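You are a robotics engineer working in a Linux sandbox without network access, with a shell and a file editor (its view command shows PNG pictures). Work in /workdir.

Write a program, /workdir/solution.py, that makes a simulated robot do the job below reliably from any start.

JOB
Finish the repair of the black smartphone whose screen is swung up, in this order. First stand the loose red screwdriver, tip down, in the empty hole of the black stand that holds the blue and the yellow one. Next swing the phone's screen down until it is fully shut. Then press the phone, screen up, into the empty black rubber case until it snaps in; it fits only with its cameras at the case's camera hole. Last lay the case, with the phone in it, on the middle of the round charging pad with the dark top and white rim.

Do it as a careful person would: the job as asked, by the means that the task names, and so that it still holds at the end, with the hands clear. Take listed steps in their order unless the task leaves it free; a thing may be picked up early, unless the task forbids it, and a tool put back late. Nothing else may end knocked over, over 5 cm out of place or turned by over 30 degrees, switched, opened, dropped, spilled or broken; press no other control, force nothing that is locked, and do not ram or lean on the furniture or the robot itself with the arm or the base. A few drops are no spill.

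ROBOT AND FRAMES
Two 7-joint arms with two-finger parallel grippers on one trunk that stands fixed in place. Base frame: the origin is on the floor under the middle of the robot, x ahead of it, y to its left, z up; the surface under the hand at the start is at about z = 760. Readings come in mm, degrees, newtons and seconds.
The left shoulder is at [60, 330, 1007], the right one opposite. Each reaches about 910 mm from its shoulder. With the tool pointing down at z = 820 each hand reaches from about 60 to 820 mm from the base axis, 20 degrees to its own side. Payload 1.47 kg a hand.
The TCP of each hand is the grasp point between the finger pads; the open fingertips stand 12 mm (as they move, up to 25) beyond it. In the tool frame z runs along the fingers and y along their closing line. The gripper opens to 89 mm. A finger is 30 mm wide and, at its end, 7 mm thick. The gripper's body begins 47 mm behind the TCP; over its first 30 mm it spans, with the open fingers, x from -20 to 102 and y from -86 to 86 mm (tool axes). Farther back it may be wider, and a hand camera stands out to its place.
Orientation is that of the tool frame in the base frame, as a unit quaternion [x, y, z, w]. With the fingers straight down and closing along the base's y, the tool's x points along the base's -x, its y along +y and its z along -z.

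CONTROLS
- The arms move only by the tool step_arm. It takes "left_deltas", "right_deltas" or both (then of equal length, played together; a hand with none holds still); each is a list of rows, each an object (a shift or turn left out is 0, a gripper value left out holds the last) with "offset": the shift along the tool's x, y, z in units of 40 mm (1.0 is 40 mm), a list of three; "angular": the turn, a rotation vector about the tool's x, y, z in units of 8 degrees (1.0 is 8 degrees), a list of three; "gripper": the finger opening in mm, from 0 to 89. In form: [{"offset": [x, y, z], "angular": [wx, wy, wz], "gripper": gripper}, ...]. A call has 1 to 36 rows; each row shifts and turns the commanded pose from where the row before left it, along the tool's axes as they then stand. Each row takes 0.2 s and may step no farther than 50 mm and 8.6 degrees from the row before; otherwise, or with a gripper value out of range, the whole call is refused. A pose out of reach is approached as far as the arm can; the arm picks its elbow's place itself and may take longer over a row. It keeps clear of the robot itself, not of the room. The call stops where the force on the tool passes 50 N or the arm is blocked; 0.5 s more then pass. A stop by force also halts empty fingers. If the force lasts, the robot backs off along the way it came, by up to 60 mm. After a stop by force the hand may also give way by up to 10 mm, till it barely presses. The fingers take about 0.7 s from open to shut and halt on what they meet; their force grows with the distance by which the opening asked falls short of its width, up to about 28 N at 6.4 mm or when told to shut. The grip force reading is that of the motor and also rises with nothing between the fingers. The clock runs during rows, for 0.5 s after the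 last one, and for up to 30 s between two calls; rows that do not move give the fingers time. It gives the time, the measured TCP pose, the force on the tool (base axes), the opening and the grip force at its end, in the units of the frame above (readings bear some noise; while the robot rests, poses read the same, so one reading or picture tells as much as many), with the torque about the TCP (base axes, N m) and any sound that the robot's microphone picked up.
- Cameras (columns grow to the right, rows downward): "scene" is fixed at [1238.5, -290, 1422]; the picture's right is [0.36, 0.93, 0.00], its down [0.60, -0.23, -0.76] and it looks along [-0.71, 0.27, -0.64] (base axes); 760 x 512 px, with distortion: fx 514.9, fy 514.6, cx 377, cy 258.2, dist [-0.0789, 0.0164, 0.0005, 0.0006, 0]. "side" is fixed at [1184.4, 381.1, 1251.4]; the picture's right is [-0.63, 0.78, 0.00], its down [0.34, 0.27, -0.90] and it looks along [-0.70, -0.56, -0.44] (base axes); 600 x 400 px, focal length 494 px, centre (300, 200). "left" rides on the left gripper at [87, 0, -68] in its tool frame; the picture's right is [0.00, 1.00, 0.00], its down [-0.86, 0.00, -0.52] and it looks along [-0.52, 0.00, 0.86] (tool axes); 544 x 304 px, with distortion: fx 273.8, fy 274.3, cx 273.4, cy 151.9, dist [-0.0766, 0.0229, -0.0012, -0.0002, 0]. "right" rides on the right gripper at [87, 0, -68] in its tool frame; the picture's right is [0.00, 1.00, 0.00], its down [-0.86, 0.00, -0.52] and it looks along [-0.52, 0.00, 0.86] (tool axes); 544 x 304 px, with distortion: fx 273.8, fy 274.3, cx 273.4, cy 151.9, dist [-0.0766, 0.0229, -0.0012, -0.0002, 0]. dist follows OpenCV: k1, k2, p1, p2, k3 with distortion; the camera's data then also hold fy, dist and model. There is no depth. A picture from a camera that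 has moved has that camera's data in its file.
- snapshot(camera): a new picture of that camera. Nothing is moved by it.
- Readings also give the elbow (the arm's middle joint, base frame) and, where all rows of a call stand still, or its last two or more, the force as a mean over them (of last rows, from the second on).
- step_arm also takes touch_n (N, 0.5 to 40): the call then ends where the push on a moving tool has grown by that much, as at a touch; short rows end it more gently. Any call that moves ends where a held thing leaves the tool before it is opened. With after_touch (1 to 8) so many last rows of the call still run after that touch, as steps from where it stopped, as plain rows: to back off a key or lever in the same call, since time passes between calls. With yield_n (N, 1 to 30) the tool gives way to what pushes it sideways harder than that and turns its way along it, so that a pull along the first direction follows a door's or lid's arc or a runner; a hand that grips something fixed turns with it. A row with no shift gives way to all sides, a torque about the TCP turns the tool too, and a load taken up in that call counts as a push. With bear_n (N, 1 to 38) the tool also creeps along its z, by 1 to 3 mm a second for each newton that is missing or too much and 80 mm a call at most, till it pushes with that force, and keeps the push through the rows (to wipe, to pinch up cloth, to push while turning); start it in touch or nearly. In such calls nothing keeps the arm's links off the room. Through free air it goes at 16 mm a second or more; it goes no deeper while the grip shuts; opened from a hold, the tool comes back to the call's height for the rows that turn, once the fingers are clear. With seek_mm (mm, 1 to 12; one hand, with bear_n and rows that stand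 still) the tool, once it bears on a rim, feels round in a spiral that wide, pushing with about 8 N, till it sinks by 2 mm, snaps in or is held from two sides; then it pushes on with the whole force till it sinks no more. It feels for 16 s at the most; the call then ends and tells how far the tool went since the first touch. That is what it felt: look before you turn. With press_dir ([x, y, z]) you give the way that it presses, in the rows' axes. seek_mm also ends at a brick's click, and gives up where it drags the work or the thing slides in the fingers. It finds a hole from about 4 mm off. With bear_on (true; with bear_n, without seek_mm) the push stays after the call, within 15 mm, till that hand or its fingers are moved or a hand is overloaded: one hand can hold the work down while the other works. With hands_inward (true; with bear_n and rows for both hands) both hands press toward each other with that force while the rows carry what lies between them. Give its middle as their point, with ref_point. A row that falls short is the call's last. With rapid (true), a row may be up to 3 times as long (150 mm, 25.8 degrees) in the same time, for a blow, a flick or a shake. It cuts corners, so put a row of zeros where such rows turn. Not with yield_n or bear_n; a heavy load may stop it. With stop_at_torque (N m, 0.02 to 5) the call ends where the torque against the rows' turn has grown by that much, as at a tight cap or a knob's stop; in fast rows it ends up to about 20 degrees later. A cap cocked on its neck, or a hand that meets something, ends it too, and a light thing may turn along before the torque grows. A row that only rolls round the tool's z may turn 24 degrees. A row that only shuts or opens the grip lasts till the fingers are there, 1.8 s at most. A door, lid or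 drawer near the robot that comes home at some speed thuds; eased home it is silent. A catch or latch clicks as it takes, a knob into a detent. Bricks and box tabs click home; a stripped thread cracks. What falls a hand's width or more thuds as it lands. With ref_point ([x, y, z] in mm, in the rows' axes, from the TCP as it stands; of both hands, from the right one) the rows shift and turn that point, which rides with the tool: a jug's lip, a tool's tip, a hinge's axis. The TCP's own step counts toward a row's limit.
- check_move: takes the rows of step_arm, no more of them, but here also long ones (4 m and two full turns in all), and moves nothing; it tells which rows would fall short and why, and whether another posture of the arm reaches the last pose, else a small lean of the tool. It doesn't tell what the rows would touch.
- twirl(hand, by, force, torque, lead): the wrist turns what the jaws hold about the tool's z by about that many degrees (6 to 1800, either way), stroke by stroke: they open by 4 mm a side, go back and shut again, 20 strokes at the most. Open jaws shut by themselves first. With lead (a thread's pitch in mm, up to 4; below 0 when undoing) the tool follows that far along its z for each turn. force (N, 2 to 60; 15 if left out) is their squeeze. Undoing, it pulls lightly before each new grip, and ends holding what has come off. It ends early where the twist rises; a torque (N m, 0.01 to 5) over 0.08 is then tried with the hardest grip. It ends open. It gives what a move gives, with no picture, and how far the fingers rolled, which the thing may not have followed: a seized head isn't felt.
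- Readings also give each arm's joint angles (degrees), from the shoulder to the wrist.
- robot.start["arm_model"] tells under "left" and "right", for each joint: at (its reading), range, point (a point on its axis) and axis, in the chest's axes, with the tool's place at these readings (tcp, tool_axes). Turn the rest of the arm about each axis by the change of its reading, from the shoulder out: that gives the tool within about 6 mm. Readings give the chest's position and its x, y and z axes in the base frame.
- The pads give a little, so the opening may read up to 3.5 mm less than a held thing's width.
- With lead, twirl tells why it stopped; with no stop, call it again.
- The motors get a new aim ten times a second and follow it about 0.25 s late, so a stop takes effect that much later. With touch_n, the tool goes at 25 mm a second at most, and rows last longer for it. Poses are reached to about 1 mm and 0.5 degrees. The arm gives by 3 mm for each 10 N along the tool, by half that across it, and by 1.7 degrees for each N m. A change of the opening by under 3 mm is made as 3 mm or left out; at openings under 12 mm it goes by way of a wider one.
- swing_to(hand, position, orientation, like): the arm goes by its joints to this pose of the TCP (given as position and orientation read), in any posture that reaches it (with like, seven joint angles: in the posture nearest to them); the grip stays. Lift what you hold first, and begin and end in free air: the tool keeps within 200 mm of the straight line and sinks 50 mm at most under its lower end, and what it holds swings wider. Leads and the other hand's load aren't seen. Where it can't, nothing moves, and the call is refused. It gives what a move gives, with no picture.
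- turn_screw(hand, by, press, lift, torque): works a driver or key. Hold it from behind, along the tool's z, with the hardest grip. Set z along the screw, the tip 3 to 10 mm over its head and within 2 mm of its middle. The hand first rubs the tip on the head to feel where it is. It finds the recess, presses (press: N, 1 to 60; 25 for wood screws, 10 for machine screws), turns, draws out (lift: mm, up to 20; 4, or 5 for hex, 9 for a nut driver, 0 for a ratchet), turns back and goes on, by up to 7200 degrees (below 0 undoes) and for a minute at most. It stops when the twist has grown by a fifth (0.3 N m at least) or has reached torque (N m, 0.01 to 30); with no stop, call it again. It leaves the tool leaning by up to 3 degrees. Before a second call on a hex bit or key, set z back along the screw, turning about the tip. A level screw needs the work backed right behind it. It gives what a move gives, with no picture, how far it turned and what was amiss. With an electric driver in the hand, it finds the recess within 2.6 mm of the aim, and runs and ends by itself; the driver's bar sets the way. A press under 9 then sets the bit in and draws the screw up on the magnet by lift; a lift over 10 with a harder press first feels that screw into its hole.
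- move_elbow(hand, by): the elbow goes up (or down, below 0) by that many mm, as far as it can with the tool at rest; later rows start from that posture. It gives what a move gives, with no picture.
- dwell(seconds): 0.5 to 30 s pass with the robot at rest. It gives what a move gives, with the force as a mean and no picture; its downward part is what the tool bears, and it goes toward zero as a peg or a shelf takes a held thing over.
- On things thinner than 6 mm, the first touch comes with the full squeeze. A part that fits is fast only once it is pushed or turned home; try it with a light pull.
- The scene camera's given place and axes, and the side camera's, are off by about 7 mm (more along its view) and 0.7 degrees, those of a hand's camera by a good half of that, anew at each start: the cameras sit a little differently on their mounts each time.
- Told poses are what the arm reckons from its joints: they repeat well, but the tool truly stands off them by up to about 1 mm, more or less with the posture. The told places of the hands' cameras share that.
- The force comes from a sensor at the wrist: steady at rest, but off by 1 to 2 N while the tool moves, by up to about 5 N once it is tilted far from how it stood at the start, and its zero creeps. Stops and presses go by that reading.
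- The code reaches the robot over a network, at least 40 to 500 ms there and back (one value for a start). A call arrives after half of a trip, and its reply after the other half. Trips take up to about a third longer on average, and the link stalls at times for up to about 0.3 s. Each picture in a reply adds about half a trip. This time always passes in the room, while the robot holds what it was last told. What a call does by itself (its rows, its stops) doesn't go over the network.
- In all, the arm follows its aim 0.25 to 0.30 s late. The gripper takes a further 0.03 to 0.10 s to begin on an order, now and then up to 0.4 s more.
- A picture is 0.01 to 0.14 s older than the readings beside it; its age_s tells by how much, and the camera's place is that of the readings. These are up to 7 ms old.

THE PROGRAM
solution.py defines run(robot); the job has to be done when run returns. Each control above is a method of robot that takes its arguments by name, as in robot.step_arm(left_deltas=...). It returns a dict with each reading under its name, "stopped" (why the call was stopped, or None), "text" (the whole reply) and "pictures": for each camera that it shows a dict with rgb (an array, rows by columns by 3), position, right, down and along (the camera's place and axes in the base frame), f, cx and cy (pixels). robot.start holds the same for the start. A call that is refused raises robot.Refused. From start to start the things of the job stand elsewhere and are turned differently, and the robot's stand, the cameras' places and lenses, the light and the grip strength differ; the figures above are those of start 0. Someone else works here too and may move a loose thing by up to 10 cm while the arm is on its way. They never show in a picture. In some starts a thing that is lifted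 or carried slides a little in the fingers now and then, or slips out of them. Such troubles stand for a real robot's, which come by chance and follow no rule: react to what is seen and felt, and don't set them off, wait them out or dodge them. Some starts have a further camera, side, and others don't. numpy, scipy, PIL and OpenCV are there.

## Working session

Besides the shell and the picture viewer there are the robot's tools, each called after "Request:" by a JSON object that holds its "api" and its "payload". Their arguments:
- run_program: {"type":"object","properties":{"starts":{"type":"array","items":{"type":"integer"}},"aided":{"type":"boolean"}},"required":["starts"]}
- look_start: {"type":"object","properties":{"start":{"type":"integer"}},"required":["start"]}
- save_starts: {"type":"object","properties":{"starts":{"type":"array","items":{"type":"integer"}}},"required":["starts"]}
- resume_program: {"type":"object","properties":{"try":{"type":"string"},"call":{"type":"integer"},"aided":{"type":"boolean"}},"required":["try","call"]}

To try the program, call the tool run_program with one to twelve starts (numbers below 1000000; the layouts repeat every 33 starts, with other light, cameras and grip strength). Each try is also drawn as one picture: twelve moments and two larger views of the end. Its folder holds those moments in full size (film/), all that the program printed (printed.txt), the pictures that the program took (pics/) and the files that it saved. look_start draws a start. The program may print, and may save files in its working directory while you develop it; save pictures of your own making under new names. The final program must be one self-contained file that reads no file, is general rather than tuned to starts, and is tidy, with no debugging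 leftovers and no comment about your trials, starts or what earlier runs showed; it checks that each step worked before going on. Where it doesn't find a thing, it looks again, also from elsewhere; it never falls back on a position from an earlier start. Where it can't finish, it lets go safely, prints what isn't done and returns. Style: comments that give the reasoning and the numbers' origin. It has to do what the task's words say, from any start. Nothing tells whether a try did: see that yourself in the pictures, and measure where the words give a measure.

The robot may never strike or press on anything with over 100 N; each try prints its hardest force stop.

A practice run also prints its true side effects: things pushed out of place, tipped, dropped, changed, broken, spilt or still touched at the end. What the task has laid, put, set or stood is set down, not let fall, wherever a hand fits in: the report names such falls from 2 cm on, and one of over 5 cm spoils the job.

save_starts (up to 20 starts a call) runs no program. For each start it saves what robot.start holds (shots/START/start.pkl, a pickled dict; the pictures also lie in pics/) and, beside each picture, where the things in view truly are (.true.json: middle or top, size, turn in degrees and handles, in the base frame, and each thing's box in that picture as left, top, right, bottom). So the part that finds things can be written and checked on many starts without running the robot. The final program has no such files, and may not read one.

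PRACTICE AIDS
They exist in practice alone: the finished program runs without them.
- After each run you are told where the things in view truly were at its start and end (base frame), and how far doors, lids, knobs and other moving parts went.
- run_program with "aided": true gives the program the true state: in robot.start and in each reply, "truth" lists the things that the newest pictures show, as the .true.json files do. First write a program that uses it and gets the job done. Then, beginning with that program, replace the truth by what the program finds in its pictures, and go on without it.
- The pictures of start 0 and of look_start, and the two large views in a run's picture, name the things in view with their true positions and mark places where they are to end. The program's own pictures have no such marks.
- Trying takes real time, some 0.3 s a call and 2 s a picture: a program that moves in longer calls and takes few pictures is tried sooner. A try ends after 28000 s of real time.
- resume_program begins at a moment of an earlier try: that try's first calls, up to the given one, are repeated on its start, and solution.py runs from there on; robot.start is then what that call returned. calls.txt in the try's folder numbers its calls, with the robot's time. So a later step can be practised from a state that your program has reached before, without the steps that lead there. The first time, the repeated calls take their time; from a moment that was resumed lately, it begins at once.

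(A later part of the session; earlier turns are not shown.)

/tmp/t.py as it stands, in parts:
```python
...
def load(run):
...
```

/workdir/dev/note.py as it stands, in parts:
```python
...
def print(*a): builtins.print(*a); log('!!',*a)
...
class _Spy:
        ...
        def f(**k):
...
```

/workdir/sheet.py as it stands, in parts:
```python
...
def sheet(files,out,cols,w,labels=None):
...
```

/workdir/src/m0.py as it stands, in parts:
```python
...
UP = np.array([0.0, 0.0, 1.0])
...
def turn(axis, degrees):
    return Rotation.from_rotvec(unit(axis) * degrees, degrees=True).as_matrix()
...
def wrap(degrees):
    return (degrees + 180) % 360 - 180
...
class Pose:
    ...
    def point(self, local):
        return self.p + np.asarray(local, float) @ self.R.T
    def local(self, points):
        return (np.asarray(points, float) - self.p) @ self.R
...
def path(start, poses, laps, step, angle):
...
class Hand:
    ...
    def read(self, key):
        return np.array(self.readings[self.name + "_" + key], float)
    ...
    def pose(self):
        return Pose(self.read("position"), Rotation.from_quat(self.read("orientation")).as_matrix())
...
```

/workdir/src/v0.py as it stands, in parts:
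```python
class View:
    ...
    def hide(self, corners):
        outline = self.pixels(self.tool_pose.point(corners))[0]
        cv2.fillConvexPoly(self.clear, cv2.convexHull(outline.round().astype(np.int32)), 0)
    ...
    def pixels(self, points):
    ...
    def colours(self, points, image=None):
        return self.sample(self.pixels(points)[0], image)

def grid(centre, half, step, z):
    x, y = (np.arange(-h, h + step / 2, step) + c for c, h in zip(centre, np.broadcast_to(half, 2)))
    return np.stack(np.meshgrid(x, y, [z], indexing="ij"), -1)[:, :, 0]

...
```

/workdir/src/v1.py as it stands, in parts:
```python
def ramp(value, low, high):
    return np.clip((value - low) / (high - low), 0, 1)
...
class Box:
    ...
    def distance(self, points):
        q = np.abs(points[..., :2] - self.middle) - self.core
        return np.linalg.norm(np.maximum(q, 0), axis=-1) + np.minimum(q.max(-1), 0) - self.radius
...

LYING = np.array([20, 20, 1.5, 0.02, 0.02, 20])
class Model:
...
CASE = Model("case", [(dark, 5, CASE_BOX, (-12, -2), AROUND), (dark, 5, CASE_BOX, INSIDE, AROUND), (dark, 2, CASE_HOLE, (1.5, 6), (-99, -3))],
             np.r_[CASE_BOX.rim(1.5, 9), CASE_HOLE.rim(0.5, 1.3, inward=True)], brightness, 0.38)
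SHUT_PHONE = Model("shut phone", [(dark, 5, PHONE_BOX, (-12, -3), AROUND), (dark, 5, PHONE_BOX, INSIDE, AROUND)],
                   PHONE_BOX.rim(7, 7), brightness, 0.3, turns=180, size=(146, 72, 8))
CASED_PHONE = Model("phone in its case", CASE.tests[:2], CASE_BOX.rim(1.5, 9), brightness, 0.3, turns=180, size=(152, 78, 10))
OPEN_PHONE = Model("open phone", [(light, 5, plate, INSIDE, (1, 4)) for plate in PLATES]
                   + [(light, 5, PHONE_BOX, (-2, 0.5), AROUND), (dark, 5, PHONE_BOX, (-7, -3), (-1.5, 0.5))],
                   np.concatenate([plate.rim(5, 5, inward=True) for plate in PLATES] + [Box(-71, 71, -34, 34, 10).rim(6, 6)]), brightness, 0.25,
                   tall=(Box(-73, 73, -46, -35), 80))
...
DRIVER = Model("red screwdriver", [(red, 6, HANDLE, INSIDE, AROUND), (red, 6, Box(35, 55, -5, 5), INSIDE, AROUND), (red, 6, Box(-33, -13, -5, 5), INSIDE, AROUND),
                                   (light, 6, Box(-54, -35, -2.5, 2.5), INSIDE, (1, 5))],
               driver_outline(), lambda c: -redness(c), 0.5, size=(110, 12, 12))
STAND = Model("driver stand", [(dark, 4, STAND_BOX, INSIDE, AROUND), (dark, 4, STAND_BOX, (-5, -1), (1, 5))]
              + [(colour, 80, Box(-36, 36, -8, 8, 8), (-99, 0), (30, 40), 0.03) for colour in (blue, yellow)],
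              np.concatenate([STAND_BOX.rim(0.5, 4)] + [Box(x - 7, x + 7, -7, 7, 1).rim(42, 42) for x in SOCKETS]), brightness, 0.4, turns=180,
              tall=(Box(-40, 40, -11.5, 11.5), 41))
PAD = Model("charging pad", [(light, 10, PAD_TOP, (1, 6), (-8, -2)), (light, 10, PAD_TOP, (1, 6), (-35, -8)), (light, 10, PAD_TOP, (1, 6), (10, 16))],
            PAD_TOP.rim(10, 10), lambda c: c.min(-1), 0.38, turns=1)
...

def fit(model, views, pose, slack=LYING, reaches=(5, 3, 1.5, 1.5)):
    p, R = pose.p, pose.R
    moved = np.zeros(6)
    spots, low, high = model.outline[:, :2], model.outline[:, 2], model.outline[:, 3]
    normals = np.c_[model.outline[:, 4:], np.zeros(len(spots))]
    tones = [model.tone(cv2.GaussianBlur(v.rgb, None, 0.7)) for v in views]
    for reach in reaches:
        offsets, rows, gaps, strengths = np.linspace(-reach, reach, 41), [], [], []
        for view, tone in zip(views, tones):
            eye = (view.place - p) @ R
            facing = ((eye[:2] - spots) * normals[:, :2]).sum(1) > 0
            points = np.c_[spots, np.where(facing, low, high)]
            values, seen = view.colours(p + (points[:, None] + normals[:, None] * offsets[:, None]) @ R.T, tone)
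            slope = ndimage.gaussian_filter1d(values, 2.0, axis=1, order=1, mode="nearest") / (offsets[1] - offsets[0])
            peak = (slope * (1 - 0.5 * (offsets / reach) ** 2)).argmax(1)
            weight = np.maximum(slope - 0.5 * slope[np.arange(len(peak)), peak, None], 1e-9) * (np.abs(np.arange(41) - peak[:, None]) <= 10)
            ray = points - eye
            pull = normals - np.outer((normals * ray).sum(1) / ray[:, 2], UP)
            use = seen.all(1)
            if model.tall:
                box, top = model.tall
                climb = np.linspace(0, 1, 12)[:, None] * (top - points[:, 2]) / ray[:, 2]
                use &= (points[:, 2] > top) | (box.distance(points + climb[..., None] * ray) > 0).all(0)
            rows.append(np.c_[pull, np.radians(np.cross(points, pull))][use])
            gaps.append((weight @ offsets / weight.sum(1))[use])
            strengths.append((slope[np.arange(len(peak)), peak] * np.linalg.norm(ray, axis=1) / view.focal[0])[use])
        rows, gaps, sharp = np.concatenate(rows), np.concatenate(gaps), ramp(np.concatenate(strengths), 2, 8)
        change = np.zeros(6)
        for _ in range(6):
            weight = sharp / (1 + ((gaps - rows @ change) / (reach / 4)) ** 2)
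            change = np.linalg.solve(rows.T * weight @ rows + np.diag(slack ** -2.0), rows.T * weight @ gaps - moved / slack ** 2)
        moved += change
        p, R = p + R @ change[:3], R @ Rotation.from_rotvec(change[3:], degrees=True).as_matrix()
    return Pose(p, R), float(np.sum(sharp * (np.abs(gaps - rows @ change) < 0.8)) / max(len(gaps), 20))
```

```bash
cd /workdir; grep -v -E "guess|refused" runs/022_start0/log.txt | cut -c1-190 | awk '!/recognise/ || $NF>0.45' | head -70; echo; grep -v -E "guess|refused" runs/022_start2/log.txt | cut -c1-190 | head -60
```

```text
t51 #43 recognise driver stand [ 494.3 -199.   755.5] yaw 134.2 ERR [ -0.7  -1.  -22.5] -0.8 tilt 0/0 2 0.65 0.57
t51 #43 sockets driver stand [ 494.3 -199.   755.5] yaw 134.2 ERR [ -0.7  -1.  -22.5] -0.8 tilt 0/0 [[0.0, 0.0, 0.28], [0.16, 0.36, 0.0], [0.0, 0.0, 0.0]]
t71 #54 recognise red screwdriver [644.2 203.9 760.4] yaw 135.0 ERR [ 1.2 -1.1  0.4] -0.0 tilt 90/0 2 0.81 0.98
t78 #60 close_in red screwdriver [643.6 204.5 760.4] yaw 134.9 ERR [ 0.6 -0.5  0.4] -0.1 tilt 90/0 0.93
t82 #62    posture step_arm left [624.3 221.8 789.6] [-15.  28.  26. 123.  40.  10. -78.]
t83 #63    posture step_arm left [624.2 221.9 789.7] [-15.  28.  26. 123.  40.  10. -78.]
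t84 #64    STOP stopped in row 3 (left hand): the held thing left the tool; the commanded pose is now the measured o
t84 #64 !! Trying to stand the red screwdriver in its hole: the red screwdriver slipped out of the fingers.
t99 #76 recognise driver stand [ 494.3 -198.9  755.3] yaw 134.4 ERR [ -0.7  -0.9 -22.7] -0.6 tilt 0/0 2 0.65 0.6
t99 #76 sockets driver stand [ 494.3 -198.9  755.3] yaw 134.4 ERR [ -0.7  -0.9 -22.7] -0.6 tilt 0/0 [[0.0, 0.0, 0.3], [0.18, 0.39, 0.0], [0.0, 0.0, 0.0]]
t114 #87 recognise red screwdriver [642.2 205.  760.2] yaw 135.0 ERR [ 1.2 -2.   0.2] 0.0 tilt 90/0 2 0.8 0.96
t123 #93 close_in red screwdriver [642.2 204.9 760.1] yaw 135.1 ERR [ 1.2 -2.1  0.1] 0.1 tilt 90/0 0.93
t126 #95    posture step_arm left [622.6 223.2 788.9] [-14.  28.  25. 123.  42.  10. -79.]
t129 #98 watch red screwdriver [641.9 203.8 788.1] yaw 135.6 ERR [ 2.1 -2.4 -0.9] -0.4 tilt 90/3 1.0 [-0.1 -0.   1.5]
t137 #100    posture step_arm left [ 457.8 -162.4  956.1] [ 84.  21. -32. 105. 167.  -2.  26.]
t138 #101    posture step_arm left [ 459.1 -161.4  897.5] [ 93.  29. -42. 109. 164.   8.  37.]
t138 #102 watch red screwdriver [ 480.1 -181.5  869.1] yaw 131.6 ERR [-0.1  0.7 -1.3] -173.4 tilt 1/86 1.0 [-0.6  0.4 -0.5]
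t140 #103    posture step_arm left [ 459.5 -164.2  896.4] [ 87.  29. -33. 105. 152.   1.  46.]
t144 #104    posture step_arm left [ 459.6 -164.7  848.1] [ 89.  35. -37. 107. 158.   8.  45.]
t144 #105 inserted red screwdriver [ 479.  -183.5  817.7] yaw 73.4 ERR [-0.2  0.8 -1.3] 129.4 tilt 5/90 [ 0.3 -1.   7.4] 0.0
t145 #106    posture step_arm left [ 459.7 -164.5  846. ] [ 89.  36. -37. 107. 158.   8.  45.]
t147 #107    posture step_arm left [ 419.7 -124.7  888.5] [104.  24. -50. 119. 160.   6.  41.]
t148 #108    posture step_arm left [ 420.  -125.5 1060.5] [ 76.   6. -19. 102. 157. -22.  31.]
t163 #118 recognise driver stand [ 493.9 -199.   755.8] yaw 134.7 ERR [ -1.1  -1.  -22.2] -0.3 tilt 0/0 2 0.65 0.5
t253 #208 recognise driver stand [ 493.7 -198.7  756.3] yaw 134.9 ERR [ -1.3  -0.7 -21.7] -0.1 tilt 0/0 2 0.72 0.49
t309 #263 recognise driver stand [ 493.2 -198.8  758.5] yaw 134.9 ERR [ -1.8  -0.8 -19.5] -0.1 tilt 0/0 2 0.6 0.48
t319 #273 recognise driver stand [ 493.2 -198.8  759.6] yaw 134.9 ERR [ -1.8  -0.8 -18.4] -0.1 tilt 0/0 2 0.65 0.53
t344 #294 !! Trying to stand the red screwdriver in its hole: the driver stand is nowhere to be seen.
t358 #305 recognise driver stand [ 493.5 -198.9  759.7] yaw 134.8 ERR [ -1.5  -0.9 -18.3] -0.2 tilt 0/0 2 0.63 0.5
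t358 #305 sockets driver stand [ 493.5 -198.9  759.7] yaw 134.8 ERR [ -1.5  -0.9 -18.3] -0.2 tilt 0/0 [[0.01, 0.0, 0.31], [0.29, 0.39, 0.0], [0.18, 0.0, 0.0]]
t378 #316 recognise open phone [577.5  81.6 759.2] yaw 37.1 ERR [ 0.5 -0.4 -0.8] 0.1 tilt 0/-0 2 0.45 0.79
t387 #322 close_in open phone [578.   82.2 759.7] yaw 36.9 ERR [ 1.   0.2 -0.3] -0.1 tilt 0/-0 0.82
t397 #325 screen touch  10.6
t399 #326    heard click
t399 #326 screen pressed  8.6 ['click'] [-5.2  2.2 12. ]
t420 #339 recognise case [417.  -40.8 758.8] yaw 86.0 ERR [-1.  -0.8 -3.2] -0.0 tilt 0/0 2 0.36 0.89
t515 #417 recognise case [417.1 -40.7 756.2] yaw 85.9 ERR [-0.9 -0.7 -5.8] -0.1 tilt 0/-0 2 0.37 0.9
t609 #496 recognise case [417.1 -41.  757.2] yaw 86.1 ERR [-0.9 -1.  -4.8] 0.1 tilt 0/-0 2 0.37 0.9
t656 #541 !! Trying to press the phone into its case: the case is nowhere to be seen.
t676 #553 recognise case [417.1 -40.9 757.5] yaw 86.1 ERR [-0.9 -0.9 -4.5] 0.1 tilt 0/0 2 0.37 0.89
t683 #559    short left_deltas left hand would fall short: row 1 (row 1: the arm would meet the robot's body; short by 20.0 mm and 0.0 degree
t778 #641 recognise case [417.2 -40.9 756.4] yaw 85.9 ERR [-0.8 -0.9 -5.6] -0.1 tilt 0/-0 2 0.42 0.89
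t794 #652 recognise shut phone [577.1  82.6 756.1] yaw 37.2 ERR [-0.9  0.6 -3.9] 0.2 tilt 0/0 2 0.64 0.7
t803 #658 close_in shut phone [574.2  79.3 756.6] yaw 36.9 ERR [-3.8 -2.7 -3.4] -0.1 tilt 0/0 0.81
t804 #660 close_in shut phone [574.1  79.4 756.6] yaw 36.9 ERR [-3.9 -2.6 -3.4] -0.1 tilt 0/0 0.83
t809 #664 watch shut phone [577.5  81.9 758.9] yaw 37.1 ERR [ 0.5 -1.1 -1.1] 0.1 tilt 0/0 0.89 [ 4.2 -0.   1.1]
t816 #671 peek case [417.3 -44.5 759.1] yaw 86.7 ERR [-0.7 -4.5 -2.9] 0.7 tilt 0/-0 0.8 [-3.6 -0.4  2.7] 0.74
t816 #672 watch shut phone [428.1 -52.5 775.4] yaw 86.2 ERR [ 1.1 -0.5 -1.6] 0.2 tilt 0/-0 0.78 [-0.6 -0.5  0.4]
t823 #678 rise shut phone [417.6 -44.5 768.1] yaw 86.8 ERR [ 0.6 -0.4 -1.9] -0.2 tilt 0/-1 9.7 [ 0.4  0.4 -0.3]
t832 #680 seek shut phone [424.  -36.6 767.6] yaw 86.1 ERR [ 1.  -0.6 -1.4] 0.1 tilt 1/-1 9.2
t841 #686 top shut phone [424.  -36.6 767.6] yaw 86.1 ERR [ 1.  -0.6  2.6] 0.1 tilt 5/-1 14.53
t843 #687    heard snap
t843 #687 pressed shut phone [424.  -36.6 767.6] yaw 86.1 ERR [ 2.  -0.6  5.6] 0.1 tilt 0/-1 9.73 ['snap'] [-1.6  1.6  9.4]
t862 #700 recognise phone in its case [421.4 -36.9 756.5] yaw 85.4 ERR [-0.6 -0.9 -5.5] -0.6 tilt 0/0 2 0.39 0.95
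t876 #710 recognise charging pad [ 674.5 -219.1  757.1] yaw 0.0 ERR [-1.5 -1.1 -9.9] 0.0 tilt None/-0 2 0.73 0.99
t882 #712 end, real 978 s

t44 #43 recognise driver stand [ 495.4 -199.3  756.2] yaw 134.7 ERR [  0.4  -1.3 -21.8] -0.3 tilt 0/0 2 0.63 0.64
t44 #43 sockets driver stand [ 495.4 -199.3  756.2] yaw 134.7 ERR [  0.4  -1.3 -21.8] -0.3 tilt 0/0 [[0.0, 0.0, 0.31], [0.16, 0.41, 0.0], [0.0, 0.0, 0.0]]
t62 #54 recognise red screwdriver [644.7 204.6 762.9] yaw 135.1 ERR [ 1.7 -0.4  2.9] 0.1 tilt 90/0 2 0.8 1.0
t69 #60 close_in red screwdriver [644.2 205.2 763.2] yaw 135.0 ERR [1.2 0.2 3.2] 0.0 tilt 90/0 1.0
t73 #63 !! Trying to stand the red screwdriver in its hole: the fingers shut to 0 mm, not on the red screwdriver.
t87 #75 recognise driver stand [ 495.4 -199.3  756.5] yaw 134.7 ERR [  0.4  -1.3 -21.5] -0.3 tilt 0/0 2 0.64 0.64
t87 #75 sockets driver stand [ 495.4 -199.3  756.5] yaw 134.7 ERR [  0.4  -1.3 -21.5] -0.3 tilt 0/0 [[0.0, 0.0, 0.29], [0.18, 0.4, 0.0], [0.0, 0.0, 0.0]]
t100 #86 recognise red screwdriver [627.4 179.7 762.5] yaw 135.8 ERR [ 1.4 -0.3  2.5] -0.2 tilt 90/0 2 0.8 0.99
t106 #92 close_in red screwdriver [626.7 180.2 762.6] yaw 135.5 ERR [0.7 0.2 2.6] -0.5 tilt 90/0 0.93
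t108 #93    posture step_arm left [608.3 197.8 804.2] [-11.  24.  25. 126.  42.   9. -75.]
t110 #94    posture step_arm left [607.7 199.3 791.4] [-12.  26.  27. 126.  44.   8. -77.]
t111 #95    posture step_arm left [607.5 199.2 791.2] [-12.  27.  27. 126.  44.   8. -77.]
t112 #97 watch red screwdriver [627.9 178.8 793.9] yaw 135.5 ERR [ 1.2 -0.6  1.9] 0.5 tilt 90/5 0.97 [0.6 0.  1.2]
t119 #99    posture step_arm left [ 459.9 -163.1  954.6] [  6.  39.  69. 116.  63. -44. 104.]
t121 #100    posture step_arm left [ 460.1 -164.6  899.5] [  9.  48.  65. 118.  51. -49. 111.]
t121 #101 watch red screwdriver [ 479.6 -183.4  871.4] yaw -48.4 ERR [-1.6  1.9 -0.3] -24.4 tilt 5/87 0.68 [-2.3  0.5 -1.2]
t122 #102    posture step_arm left [ 459.4 -164.   892.9] [  8.  50.  65. 121.  44. -53. 115.]
t126 #103    posture step_arm left [ 459.8 -163.8  845.6] [ 10.  58.  61. 120.  36. -56. 118.]
t126 #104 inserted red screwdriver [ 480.2 -183.6  818.8] yaw -159.1 ERR [-1.   1.7 -0.2] -134.1 tilt 6/90 [ 1.  -0.1  7.4] 0.0
t127 #105    posture step_arm left [ 459.8 -163.8  845.5] [ 10.  58.  61. 120.  36. -56. 118.]
t128 #106    posture step_arm left [ 418.  -121.9  883.4] [  2.  50.  69. 135.  39. -60. 121.]
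t130 #107    posture step_arm left [ 418.7 -121.8  959.5] [ -5.  37.  80. 133.  54. -50. 115.]
t143 #117 recognise driver stand [ 495.4 -199.2  756.8] yaw 134.5 ERR [  0.4  -1.2 -21.2] -0.5 tilt 0/0 2 0.65 0.52
t143 #117 sockets driver stand [ 495.4 -199.2  756.8] yaw 134.5 ERR [  0.4  -1.2 -21.2] -0.5 tilt 0/0 [[0.0, 0.0, 0.31], [0.15, 0.4, 0.0], [0.31, 0.0, 0.0]]
t160 #128 recognise open phone [577.3  82.5 760.2] yaw 36.8 ERR [0.3 0.5 0.2] -0.2 tilt 0/0 2 0.42 0.78
t169 #134 close_in open phone [577.1  82.2 760.6] yaw 36.9 ERR [0.1 0.2 0.6] -0.1 tilt 0/-0 0.84
t179 #137    heard click
t179 #137 screen touch  9.1
t179 #137 screen pressed  9.1 ['click'] [ 0.3  0.2 -0.3]
t197 #149 recognise case [447.8 -20.5 755.6] yaw -125.9 ERR [-0.2 -1.5 -6.4] 0.1 tilt 0/0 2 0.57 0.96
t211 #160 recognise shut phone [577.8  84.3 757.6] yaw 37.6 ERR [ 0.8  2.3 -2.4] 0.6 tilt 0/0 2 0.62 0.58
t218 #166 close_in shut phone [576.8  81.4 756.8] yaw 37.0 ERR [-0.2 -0.6 -3.2] 0.0 tilt 0/0 0.79
t220 #168 close_in shut phone [576.6  81.5 756.8] yaw 36.9 ERR [-0.4 -0.5 -3.2] -0.1 tilt 0/0 0.81
t224 #172 watch shut phone [577.9  81.1 759.5] yaw 37.0 ERR [-0.1 -0.9 -0.5] -0.0 tilt 0/0 0.82 [0.9 1.1 0.5]
t234 #179 peek case [449.3 -18.2 760.3] yaw -125.4 ERR [ 1.3  0.8 -1.7] 0.6 tilt 0/0 0.85 [-2.7 -0.1  4.6] 0.48
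t234 #180 watch shut phone [443.   -6.8 783.7] yaw -125.7 ERR [-0.9 -0.6  6.7] 0.3 tilt 0/6 0.2 [ 2.5 -0.4 -7.1]
t234 #180 !! Trying to press the phone into its case: the shut phone has shifted in the fingers.
t251 #194 recognise case [439.6 -31.8 755.3] yaw 54.3 ERR [ -8.4 -12.8  -6.7] -179.7 tilt 0/-0 2 0.28 0.24
t265 #204 recognise case [445.2 -24.9 754.2] yaw 54.3 ERR [-2.8 -5.9 -7.8] -179.7 tilt 0/0 2 0.28 0.28
t280 #215 recognise case [330.4  47.4 760. ] yaw -146.7 ERR [-117.6   66.4   -2. ] -20.7 tilt 0/-0 2 0.17 0.11
t301 #236    short right_deltas right hand would fall short: row 1 (row 1: the arm would meet the other arm; short by 29.0 mm and 0.0 degrees;
t363 #295 recognise case [125.9 378.2 758.6] yaw -86.4 ERR [-322.1  397.2   -3.4] 39.6 tilt 0/0 2 0.29 0.12
t377 #305 recognise case [ 162.  -292.2  760.3] yaw 74.8 ERR [-286.  -273.2   -1.7] -159.2 tilt 0/0 2 0.22 0.07
t387 #315 recognise case [ 184.6 -205.5  759.7] yaw 63.4 ERR [-263.4 -186.5   -2.3] -170.6 tilt 0/0 2 0.22 0.18
t436 #360 recognise case [447.9 -19.8 760.1] yaw -125.6 ERR [-0.1 -0.8 -1.9] 0.4 tilt 0/0 2 0.35 0.43
t442 #366    short left_deltas left hand would fall short: row 1 (row 1: the arm would meet the robot's body; short by 16.0 mm and 0.0 degree
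t450 #375    short right_deltas right hand would fall short: row 1 (row 1: the arm would meet the other arm; short by 35.0 mm and 0.0 degrees;
t469 #397 !! Trying to press the phone into its case: the left arm fell short.
t471 #399 !! Trying to press the phone into its case: the left arm fell short.
t473 #401 !! Trying to press the phone into its case: the left arm fell short.
t473 #401 !! Not done: press the phone into its case; lay the case on the charging pad.
t474 #403 end, real 530 s
```

```bash
cd /workdir; cat > dev/ld2.py <<'EOF'
import glob,json,sys,os,pickle
sys.path.insert(0,'/workdir')
from sheet import sheet
np.set_printoptions(precision=1, suppress=True, linewidth=170)
def note(*a): pass
def loadv(run):
    out={}
    for d in pickle.load(open(run+'/views.pkl','rb')):
        v=View(d['pic'],d['mount'],Pose(d['p'],d['R']),d['w']); v.d=d; out[d['n']]=v
    return out
_NAMES={'case':('black phone case',180),'phone in its case':('black phone case',180),'open phone':('black smartphone',180),'shut phone':('black smartphone',180),'red screwdriver':('red precision screwdriver',-90),'driver stand':('black driver stand',90),'charging pad':('charging pad',0)}
def true_pose(v,m):
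    n,dy=_NAMES[m.name]; t=v.d['truth'][n]; c=np.array(t.get('centre',t.get('top')),float)
    c[2]-={'case':5,'phone in its case':5,'red screwdriver':6,'driver stand':21,'charging pad':10}.get(m.name,3)
    return Pose(c,turn(UP,t['yaw']+dy))
def draw(v,m=None,pose=None,s=2,mask=False):
    im=v.rgb[...,::-1].copy()
    if mask: im[v.clear==0]=im[v.clear==0]*0.6+[60,0,60]
    im=cv2.resize(np.clip(255*(im/255)**0.7,0,255).astype(np.uint8),None,fx=s,fy=s,interpolation=cv2.INTER_CUBIC)
    if m is not None:
        o=m.outline; eye=pose.local(v.place); f=((eye[:2]-o[:,:2])*o[:,4:]).sum(1)>0
        for u in v.pixels(pose.point(np.c_[o[:,:2],np.where(f,o[:,2],o[:,3])]))[0]: cv2.circle(im,tuple(int(x) for x in (u+0.5)*s),1,(0,255,255),-1)
    return im
EOF
cat > t.sh <<'EOF'
#!/bin/bash
cd /workdir; (cat src/m0.py src/v0.py src/v1.py src/v2.py src/j0.py src/j1.py $(ls src/j[2-8].py 2>/dev/null) dev/ld2.py; cat) > /tmp/t$$.py; python3 /tmp/t$$.py
EOF
chmod +x t.sh; ./t.sh <<'EOF'
A=loadv('runs/022_start0'); B=loadv('runs/022_start2')
print([n for n in A if n>655],[n for n in B if 165<n<182])
ims=[]
for V,ns in ((A,(669,671)),(B,(177,179))):
    for n in ns:
        v=V[n]; v.hide(Pose(*v.d['grip']).point(SHUT_PHONE.hull)); ims.append(draw(v,CASED_PHONE,true_pose(v,CASE),mask=True))
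sheet(ims,'v/a.png',2,800)
EOF
```

```text
[658, 660, 664, 669, 671, 672, 679, 683, 695, 700, 705, 710] [166, 168, 172, 177, 179, 180]
```

View /workdir/v/a.png

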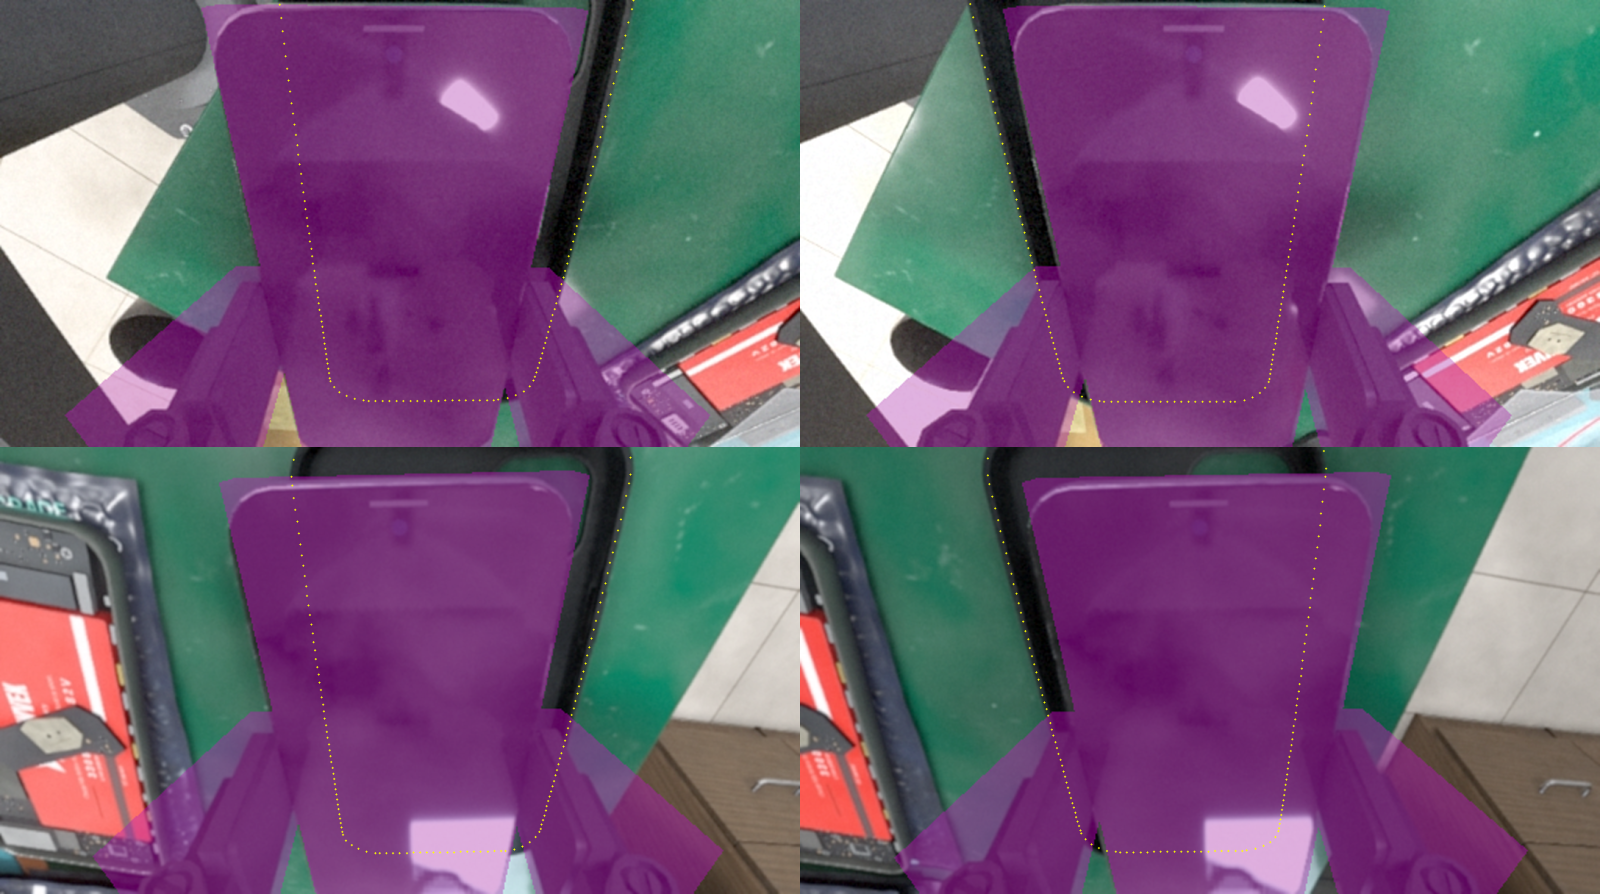

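```bash
cd /workdir; python3 - <<'EOF'
s=open('src/v1.py').read()
s=s.replace("LYING = np.array([20, 20, 1.5, 0.02, 0.02, 20])","LYING = np.array([20, 20, 0.02, 0.02, 0.02, 20, 1])")
a=s.index("def fit(")
s=s[:a]+'''def fit(model, views, pose, slack=LYING, reaches=(5, 3, 1.5, 1.5)):
    moved = np.zeros(7)
    spots, low, high = model.outline[:, :2], model.outline[:, 2], model.outline[:, 3]
    normals = np.c_[model.outline[:, 4:], np.zeros(len(spots))]
    tones = [model.tone(cv2.GaussianBlur(v.rgb, None, 0.7)) for v in views]
    for reach in reaches:
        offsets, rows, gaps, strengths = np.linspace(-reach, reach, 41), [], [], []
        for view, tone in zip(views, tones):
            eye = pose.local(view.place)
            facing = ((eye[:2] - spots) * normals[:, :2]).sum(1) > 0
            points = np.c_[spots, np.where(facing, low, high)]
            ray = points - eye
            pixel = np.linalg.norm(ray, axis=1) / view.focal[0]
            lines = points[:, None] + normals[:, None] * (offsets + moved[6] * pixel[:, None])[..., None]
            values, seen = view.colours(pose.point(lines), tone)
            slope = ndimage.gaussian_filter1d(values, 2.0, axis=1, order=1, mode="nearest") / (offsets[1] - offsets[0])
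            peak = (slope * (1 - 0.5 * (offsets / reach) ** 2)).argmax(1)
            steepest = slope[np.arange(len(peak)), peak]
            weight = np.maximum(slope - 0.5 * steepest[:, None], 1e-9) * (np.abs(np.arange(41) - peak[:, None]) <= 10)
            pull = normals - np.outer((normals * ray).sum(1) / ray[:, 2], UP)
            use = seen.all(1)
            if model.tall:
                box, top = model.tall
                climb = np.linspace(0, 1, 12)[:, None] * (top - points[:, 2]) / ray[:, 2]
                use &= (points[:, 2] > top) | (box.distance(points + climb[..., None] * ray) > 0).all(0)
            rows.append(np.c_[pull, np.radians(np.cross(points, pull)), pixel][use])
            gaps.append((weight @ offsets / weight.sum(1))[use])
            strengths.append((steepest * pixel)[use])
        rows, gaps, sharp = np.concatenate(rows), np.concatenate(gaps), ramp(np.concatenate(strengths), 2, 8)
        change = np.zeros(7)
        for _ in range(6):
            weight = sharp / (1 + ((gaps - rows @ change) / (reach / 4)) ** 2)
            change = np.linalg.solve(rows.T * weight @ rows + np.diag(slack ** -2.0), rows.T * weight @ gaps - moved / slack ** 2)
        moved += change
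        pose = pose * Pose(change[:3], Rotation.from_rotvec(change[3:6], degrees=True).as_matrix())
    DBG.update(swell=moved[6],res=gaps-rows@change,rows=rows,sharp=sharp)
    return pose, float(np.sum(sharp * (np.abs(gaps - rows @ change) < 0.8)) / max(len(gaps), 20))
DBG={}
'''
open('src/v1.py','w').write(s)
EOF
./t.sh <<'EOF'
A=loadv('runs/022_start0'); B=loadv('runs/022_start2')
def ev(V,m,ns,slack=LYING):
    ks=list(V); vs=[V[k] for k in ks[ks.index(ns[0])-ns[1]+1:ks.index(ns[0])+1]]
    T=true_pose(vs[-1],m); P,q=fit(m,vs,T,slack)
    print('%-16s'%m.name,ns,T.local(P.p),'%.1f pitch %.1f q%.2f swell %.2f'%(wrap(P.yaw-T.yaw),np.degrees(np.arcsin(P.R[2,0])),q,DBG['swell']))
    return draw(vs[-1],m,P)
free=np.array([20,20,5,.02,10,20,1]); inh=np.array([8,.5,3,.02,10,.5,1])
ims=[]
for V,L in((A,[(STAND,(43,2)),(STAND,(118,2)),(DRIVER,(54,2),free),(DRIVER,(60,1)),(DRIVER,(98,1),inh),(OPEN_PHONE,(316,2)),(OPEN_PHONE,(322,1)),(CASE,(339,2)),(SHUT_PHONE,(652,2)),(SHUT_PHONE,(658,1)),(SHUT_PHONE,(664,1)),(CASED_PHONE,(700,2)),(PAD,(710,2))]),
  (B,[(STAND,(43,2)),(STAND,(117,2)),(DRIVER,(54,2),free),(DRIVER,(60,1)),(DRIVER,(97,1),inh),(OPEN_PHONE,(128,2)),(OPEN_PHONE,(134,1)),(CASE,(149,2)),(SHUT_PHONE,(160,2)),(SHUT_PHONE,(166,1)),(SHUT_PHONE,(172,1))])):
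    for a in L: ims.append(ev(V,*a))
    print()
sheet([ims[i] for i in(1,4,7,9,10,23)],'v/a.png',2,900)
EOF
```

```text
driver stand     (43, 2) [ 0.5 -0.6 -0. ] -1.7 pitch -0.0 q0.45 swell -0.05
driver stand     (118, 2) [ 0.2 -0.9 -0. ] -1.1 pitch -0.0 q0.37 swell 0.01
red screwdriver  (54, 2) [-0.7 -0.1  0.7] -0.1 pitch 1.5 q0.94 swell -0.53
red screwdriver  (60, 1) [ 0.  -0.1 -0. ] -0.0 pitch 0.0 q0.95 swell -0.69
red screwdriver  (98, 1) [-3.   0.3 -0.6] -0.1 pitch 1.4 q1.00 swell -0.73
open phone       (316, 2) [ 0.2 -0.6 -0. ] 0.0 pitch -0.0 q0.76 swell -0.10
open phone       (322, 1) [ 1.  -0.5 -0. ] -0.1 pitch -0.0 q0.81 swell -0.11
case             (339, 2) [-0.9  0.9 -0. ] -0.0 pitch 0.0 q0.86 swell -0.37
shut phone       (652, 2) [-0.1  0.3  0. ] 0.1 pitch 0.0 q0.95 swell -1.20
shut phone       (658, 1) [-1.1  0.1  0. ] -0.1 pitch -0.0 q0.89 swell -0.87
shut phone       (664, 1) [-0.  -1.2 -0. ] 0.1 pitch -0.0 q0.95 swell -1.00
phone in its case (700, 2) [-0.7  0.2 -0. ] -0.6 pitch 0.0 q0.92 swell -0.82
charging pad     (710, 2) [ 0.6  1.3 -0. ] 0.0 pitch -0.0 q0.75 swell -0.42

driver stand     (43, 2) [ 1.6 -0.4 -0. ] -0.6 pitch -0.0 q0.53 swell -0.09
driver stand     (117, 2) [ 1.4 -0.1 -0. ] -0.9 pitch -0.0 q0.47 swell -0.08
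red screwdriver  (54, 2) [-1.9 -1.   4.8] -0.1 pitch 1.3 q1.00 swell -0.51
red screwdriver  (60, 1) [ 1.5 -0.9  0. ] 0.1 pitch 0.0 q0.94 swell -0.61
red screwdriver  (97, 1) [-1.  -0.5  1.6] 0.1 pitch 7.5 q1.00 swell -0.43
open phone       (128, 2) [0.5 0.2 0. ] 0.1 pitch -0.0 q0.79 swell -0.32
open phone       (134, 1) [-0.1 -0.   0. ] -0.0 pitch -0.0 q0.79 swell -0.16
case             (149, 2) [ 0.6  1.1 -0. ] -0.0 pitch -0.0 q0.79 swell -0.56
shut phone       (160, 2) [0.9 0.6 0. ] -0.2 pitch 0.0 q0.85 swell -1.52
shut phone       (166, 1) [ 0.1 -0.4  0. ] -0.0 pitch -0.0 q0.81 swell -1.03
shut phone       (172, 1) [-0.3 -0.9 -0. ] 0.2 pitch 0.0 q0.89 swell -0.60
```

View /workdir/v/a.png

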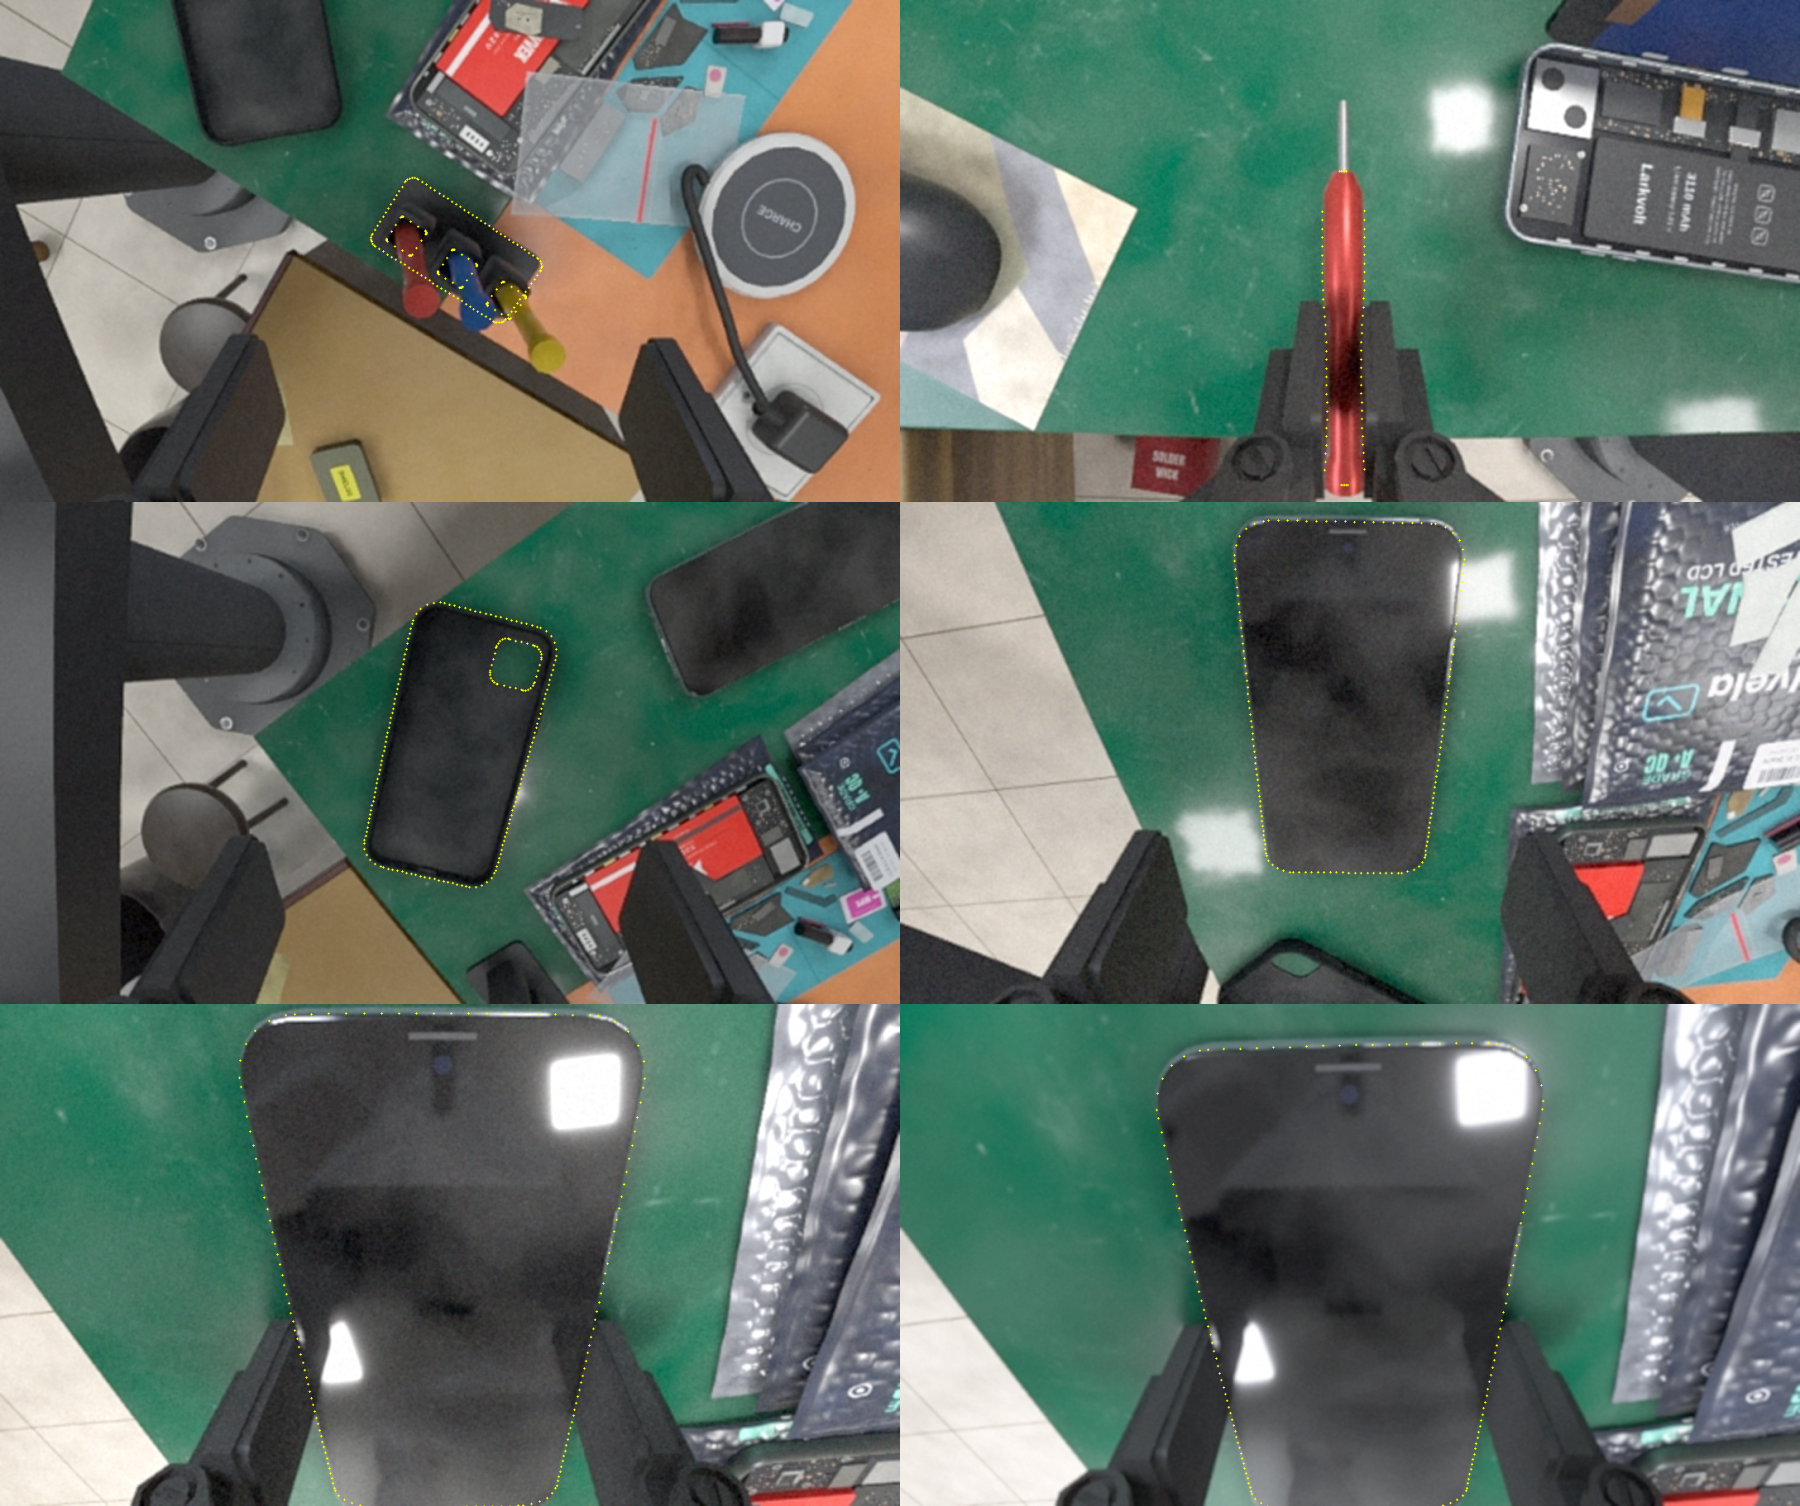

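```bash
cd /workdir; ./t.sh <<'EOF'
A=loadv('runs/022_start0'); B=loadv('runs/022_start2')
ims=[]
def crop(v,T):
    pl=T.point(grid((0,0),(85,48),0.5,1)); c,seen=v.colours(pl)
    h=v.colours(T.point(grid((54.5,-20),7,1,0)))[0].mean((0,1)); o=v.colours(T.point(grid((-54.5,20),7,1,2)))[0].mean((0,1)); m=v.colours(T.point(grid((54.5,-52),7,1,0)))[0].mean((0,1))
    print(h,o,m,T.local(v.place))
    return np.clip(255*(c[...,::-1]/160)**0.7,0,255).astype(np.uint8)
for V,ns in((A,(334,339,412,417,636,641)),(B,(144,149))):
    ks=np.array(list(V))
    for n in ns:
        v=V[ks[np.abs(ks-n).argmin()]]; ims.append(crop(v,true_pose(v,CASE)))
for run in sorted(glob.glob('runs/015_*'))[1:]:
    D=json.load(open(run+'/data.json')); fs=[f for f in sorted(glob.glob(run+'/pics/*.png')) if '/000' not in f]
    t=D['truth']['black phone case']; T=Pose(np.array(t['centre'])-5*UP,turn(UP,t['yaw']+180))
    for f,(tag,*_) in zip(fs,D['tags']):
        if tag=='case':
            d=json.load(open(f[:-4]+'.json')); d['rgb']=cv2.imread(f)[...,::-1]; ims.append(crop(View(d,np.zeros(6)),T))
sheet(ims,'v/a.png',11,160)
EOF
```

```text
[24.  63.9 45.7] [37.3 38.7 39.2] [ 9.8 66.  44.6] [-14.6 -46.2 252.5]
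[16.7 47.2 33.4] [29.8 31.2 31.7] [10.1 50.8 34.6] [ 47.   12.1 253.3]
[20.9 57.4 41. ] [32.2 33.8 34.3] [ 7.8 58.7 39.3] [-15.6 -46.7 251.4]
[17.9 49.6 35.4] [32.4 33.9 34.2] [12.3 54.8 37.7] [ 48.8  13.3 251.4]
[20.9 57.  40.8] [31.6 32.9 33.4] [ 7.4 57.3 38.4] [-16.5 -44.4 251.8]
[21.5 55.9 40.3] [36.4 37.9 38.3] [14.6 61.8 42.6] [ 48.8  15.1 251.4]
[35.2 86.  63.8] [46.3 48.4 49.2] [38.7 92.3 68.8] [ -7.   47.9 244.2]
[36.8 85.  64.3] [44.  46.1 47. ] [33.6 85.6 63.1] [-34.8 -31.6 244.8]
[35.4 68.2 52.8] [42.1 43.8 44.3] [ 95.6 118.7 108.9] [ 90.2 -14.2 243.3]
[17.2 66.7 47. ] [30.1 32.1 32.6] [28.  61.4 46.1] [-134.2   21.9  228.1]
[28.1 66.2 51.6] [47.  49.3 52.2] [18.3 71.9 52.9] [  0.6 -92.6 242.5]
[16.8 69.6 50.9] [36.7 39.1 42.2] [19.1 66.6 51.1] [  1.6 133.5 228.8]
[30.7 72.  53.8] [38.5 41.7 43. ] [22.2 75.  54.1] [ 28.3 -87.4 242.7]
[29.  71.7 53.2] [38.  40.8 42. ] [14.2 65.6 46.1] [-42.8 126.7 227.9]
[38.6 83.2 66. ] [45.7 48.7 51.6] [ 60.5 103.9  87.6] [ 89.9  -5.9 242.6]
[13.7 75.1 54.4] [28.4 31.1 33.7] [27.  75.6 56.9] [-134.3    8.   228.4]
[30.1 81.1 62.7] [42.7 48.5 51.5] [ 70.  109.7  95.3] [-83.5  32.3 242.4]
[20.1 73.8 54.8] [40.5 46.5 49.8] [30.9 76.4 57.8] [125.9 -49.6 229. ]
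[36.8 76.3 57.5] [24.4 25.7 26.4] [24.3 63.8 46.5] [  2.2  91.3 242. ]
[28.9 69.6 51.4] [36.8 38.4 39.5] [27.2 77.1 55.1] [  -6.3 -133.6  228.6]
[31.7 78.4 58.8] [42.6 44.2 44.9] [144.3 161.9 155. ] [ 90.7  -1.2 242.7]
[12.5 71.5 49.8] [34.8 36.6 38. ] [28.2 71.8 52.7] [-135.3   -0.3  228.7]
```

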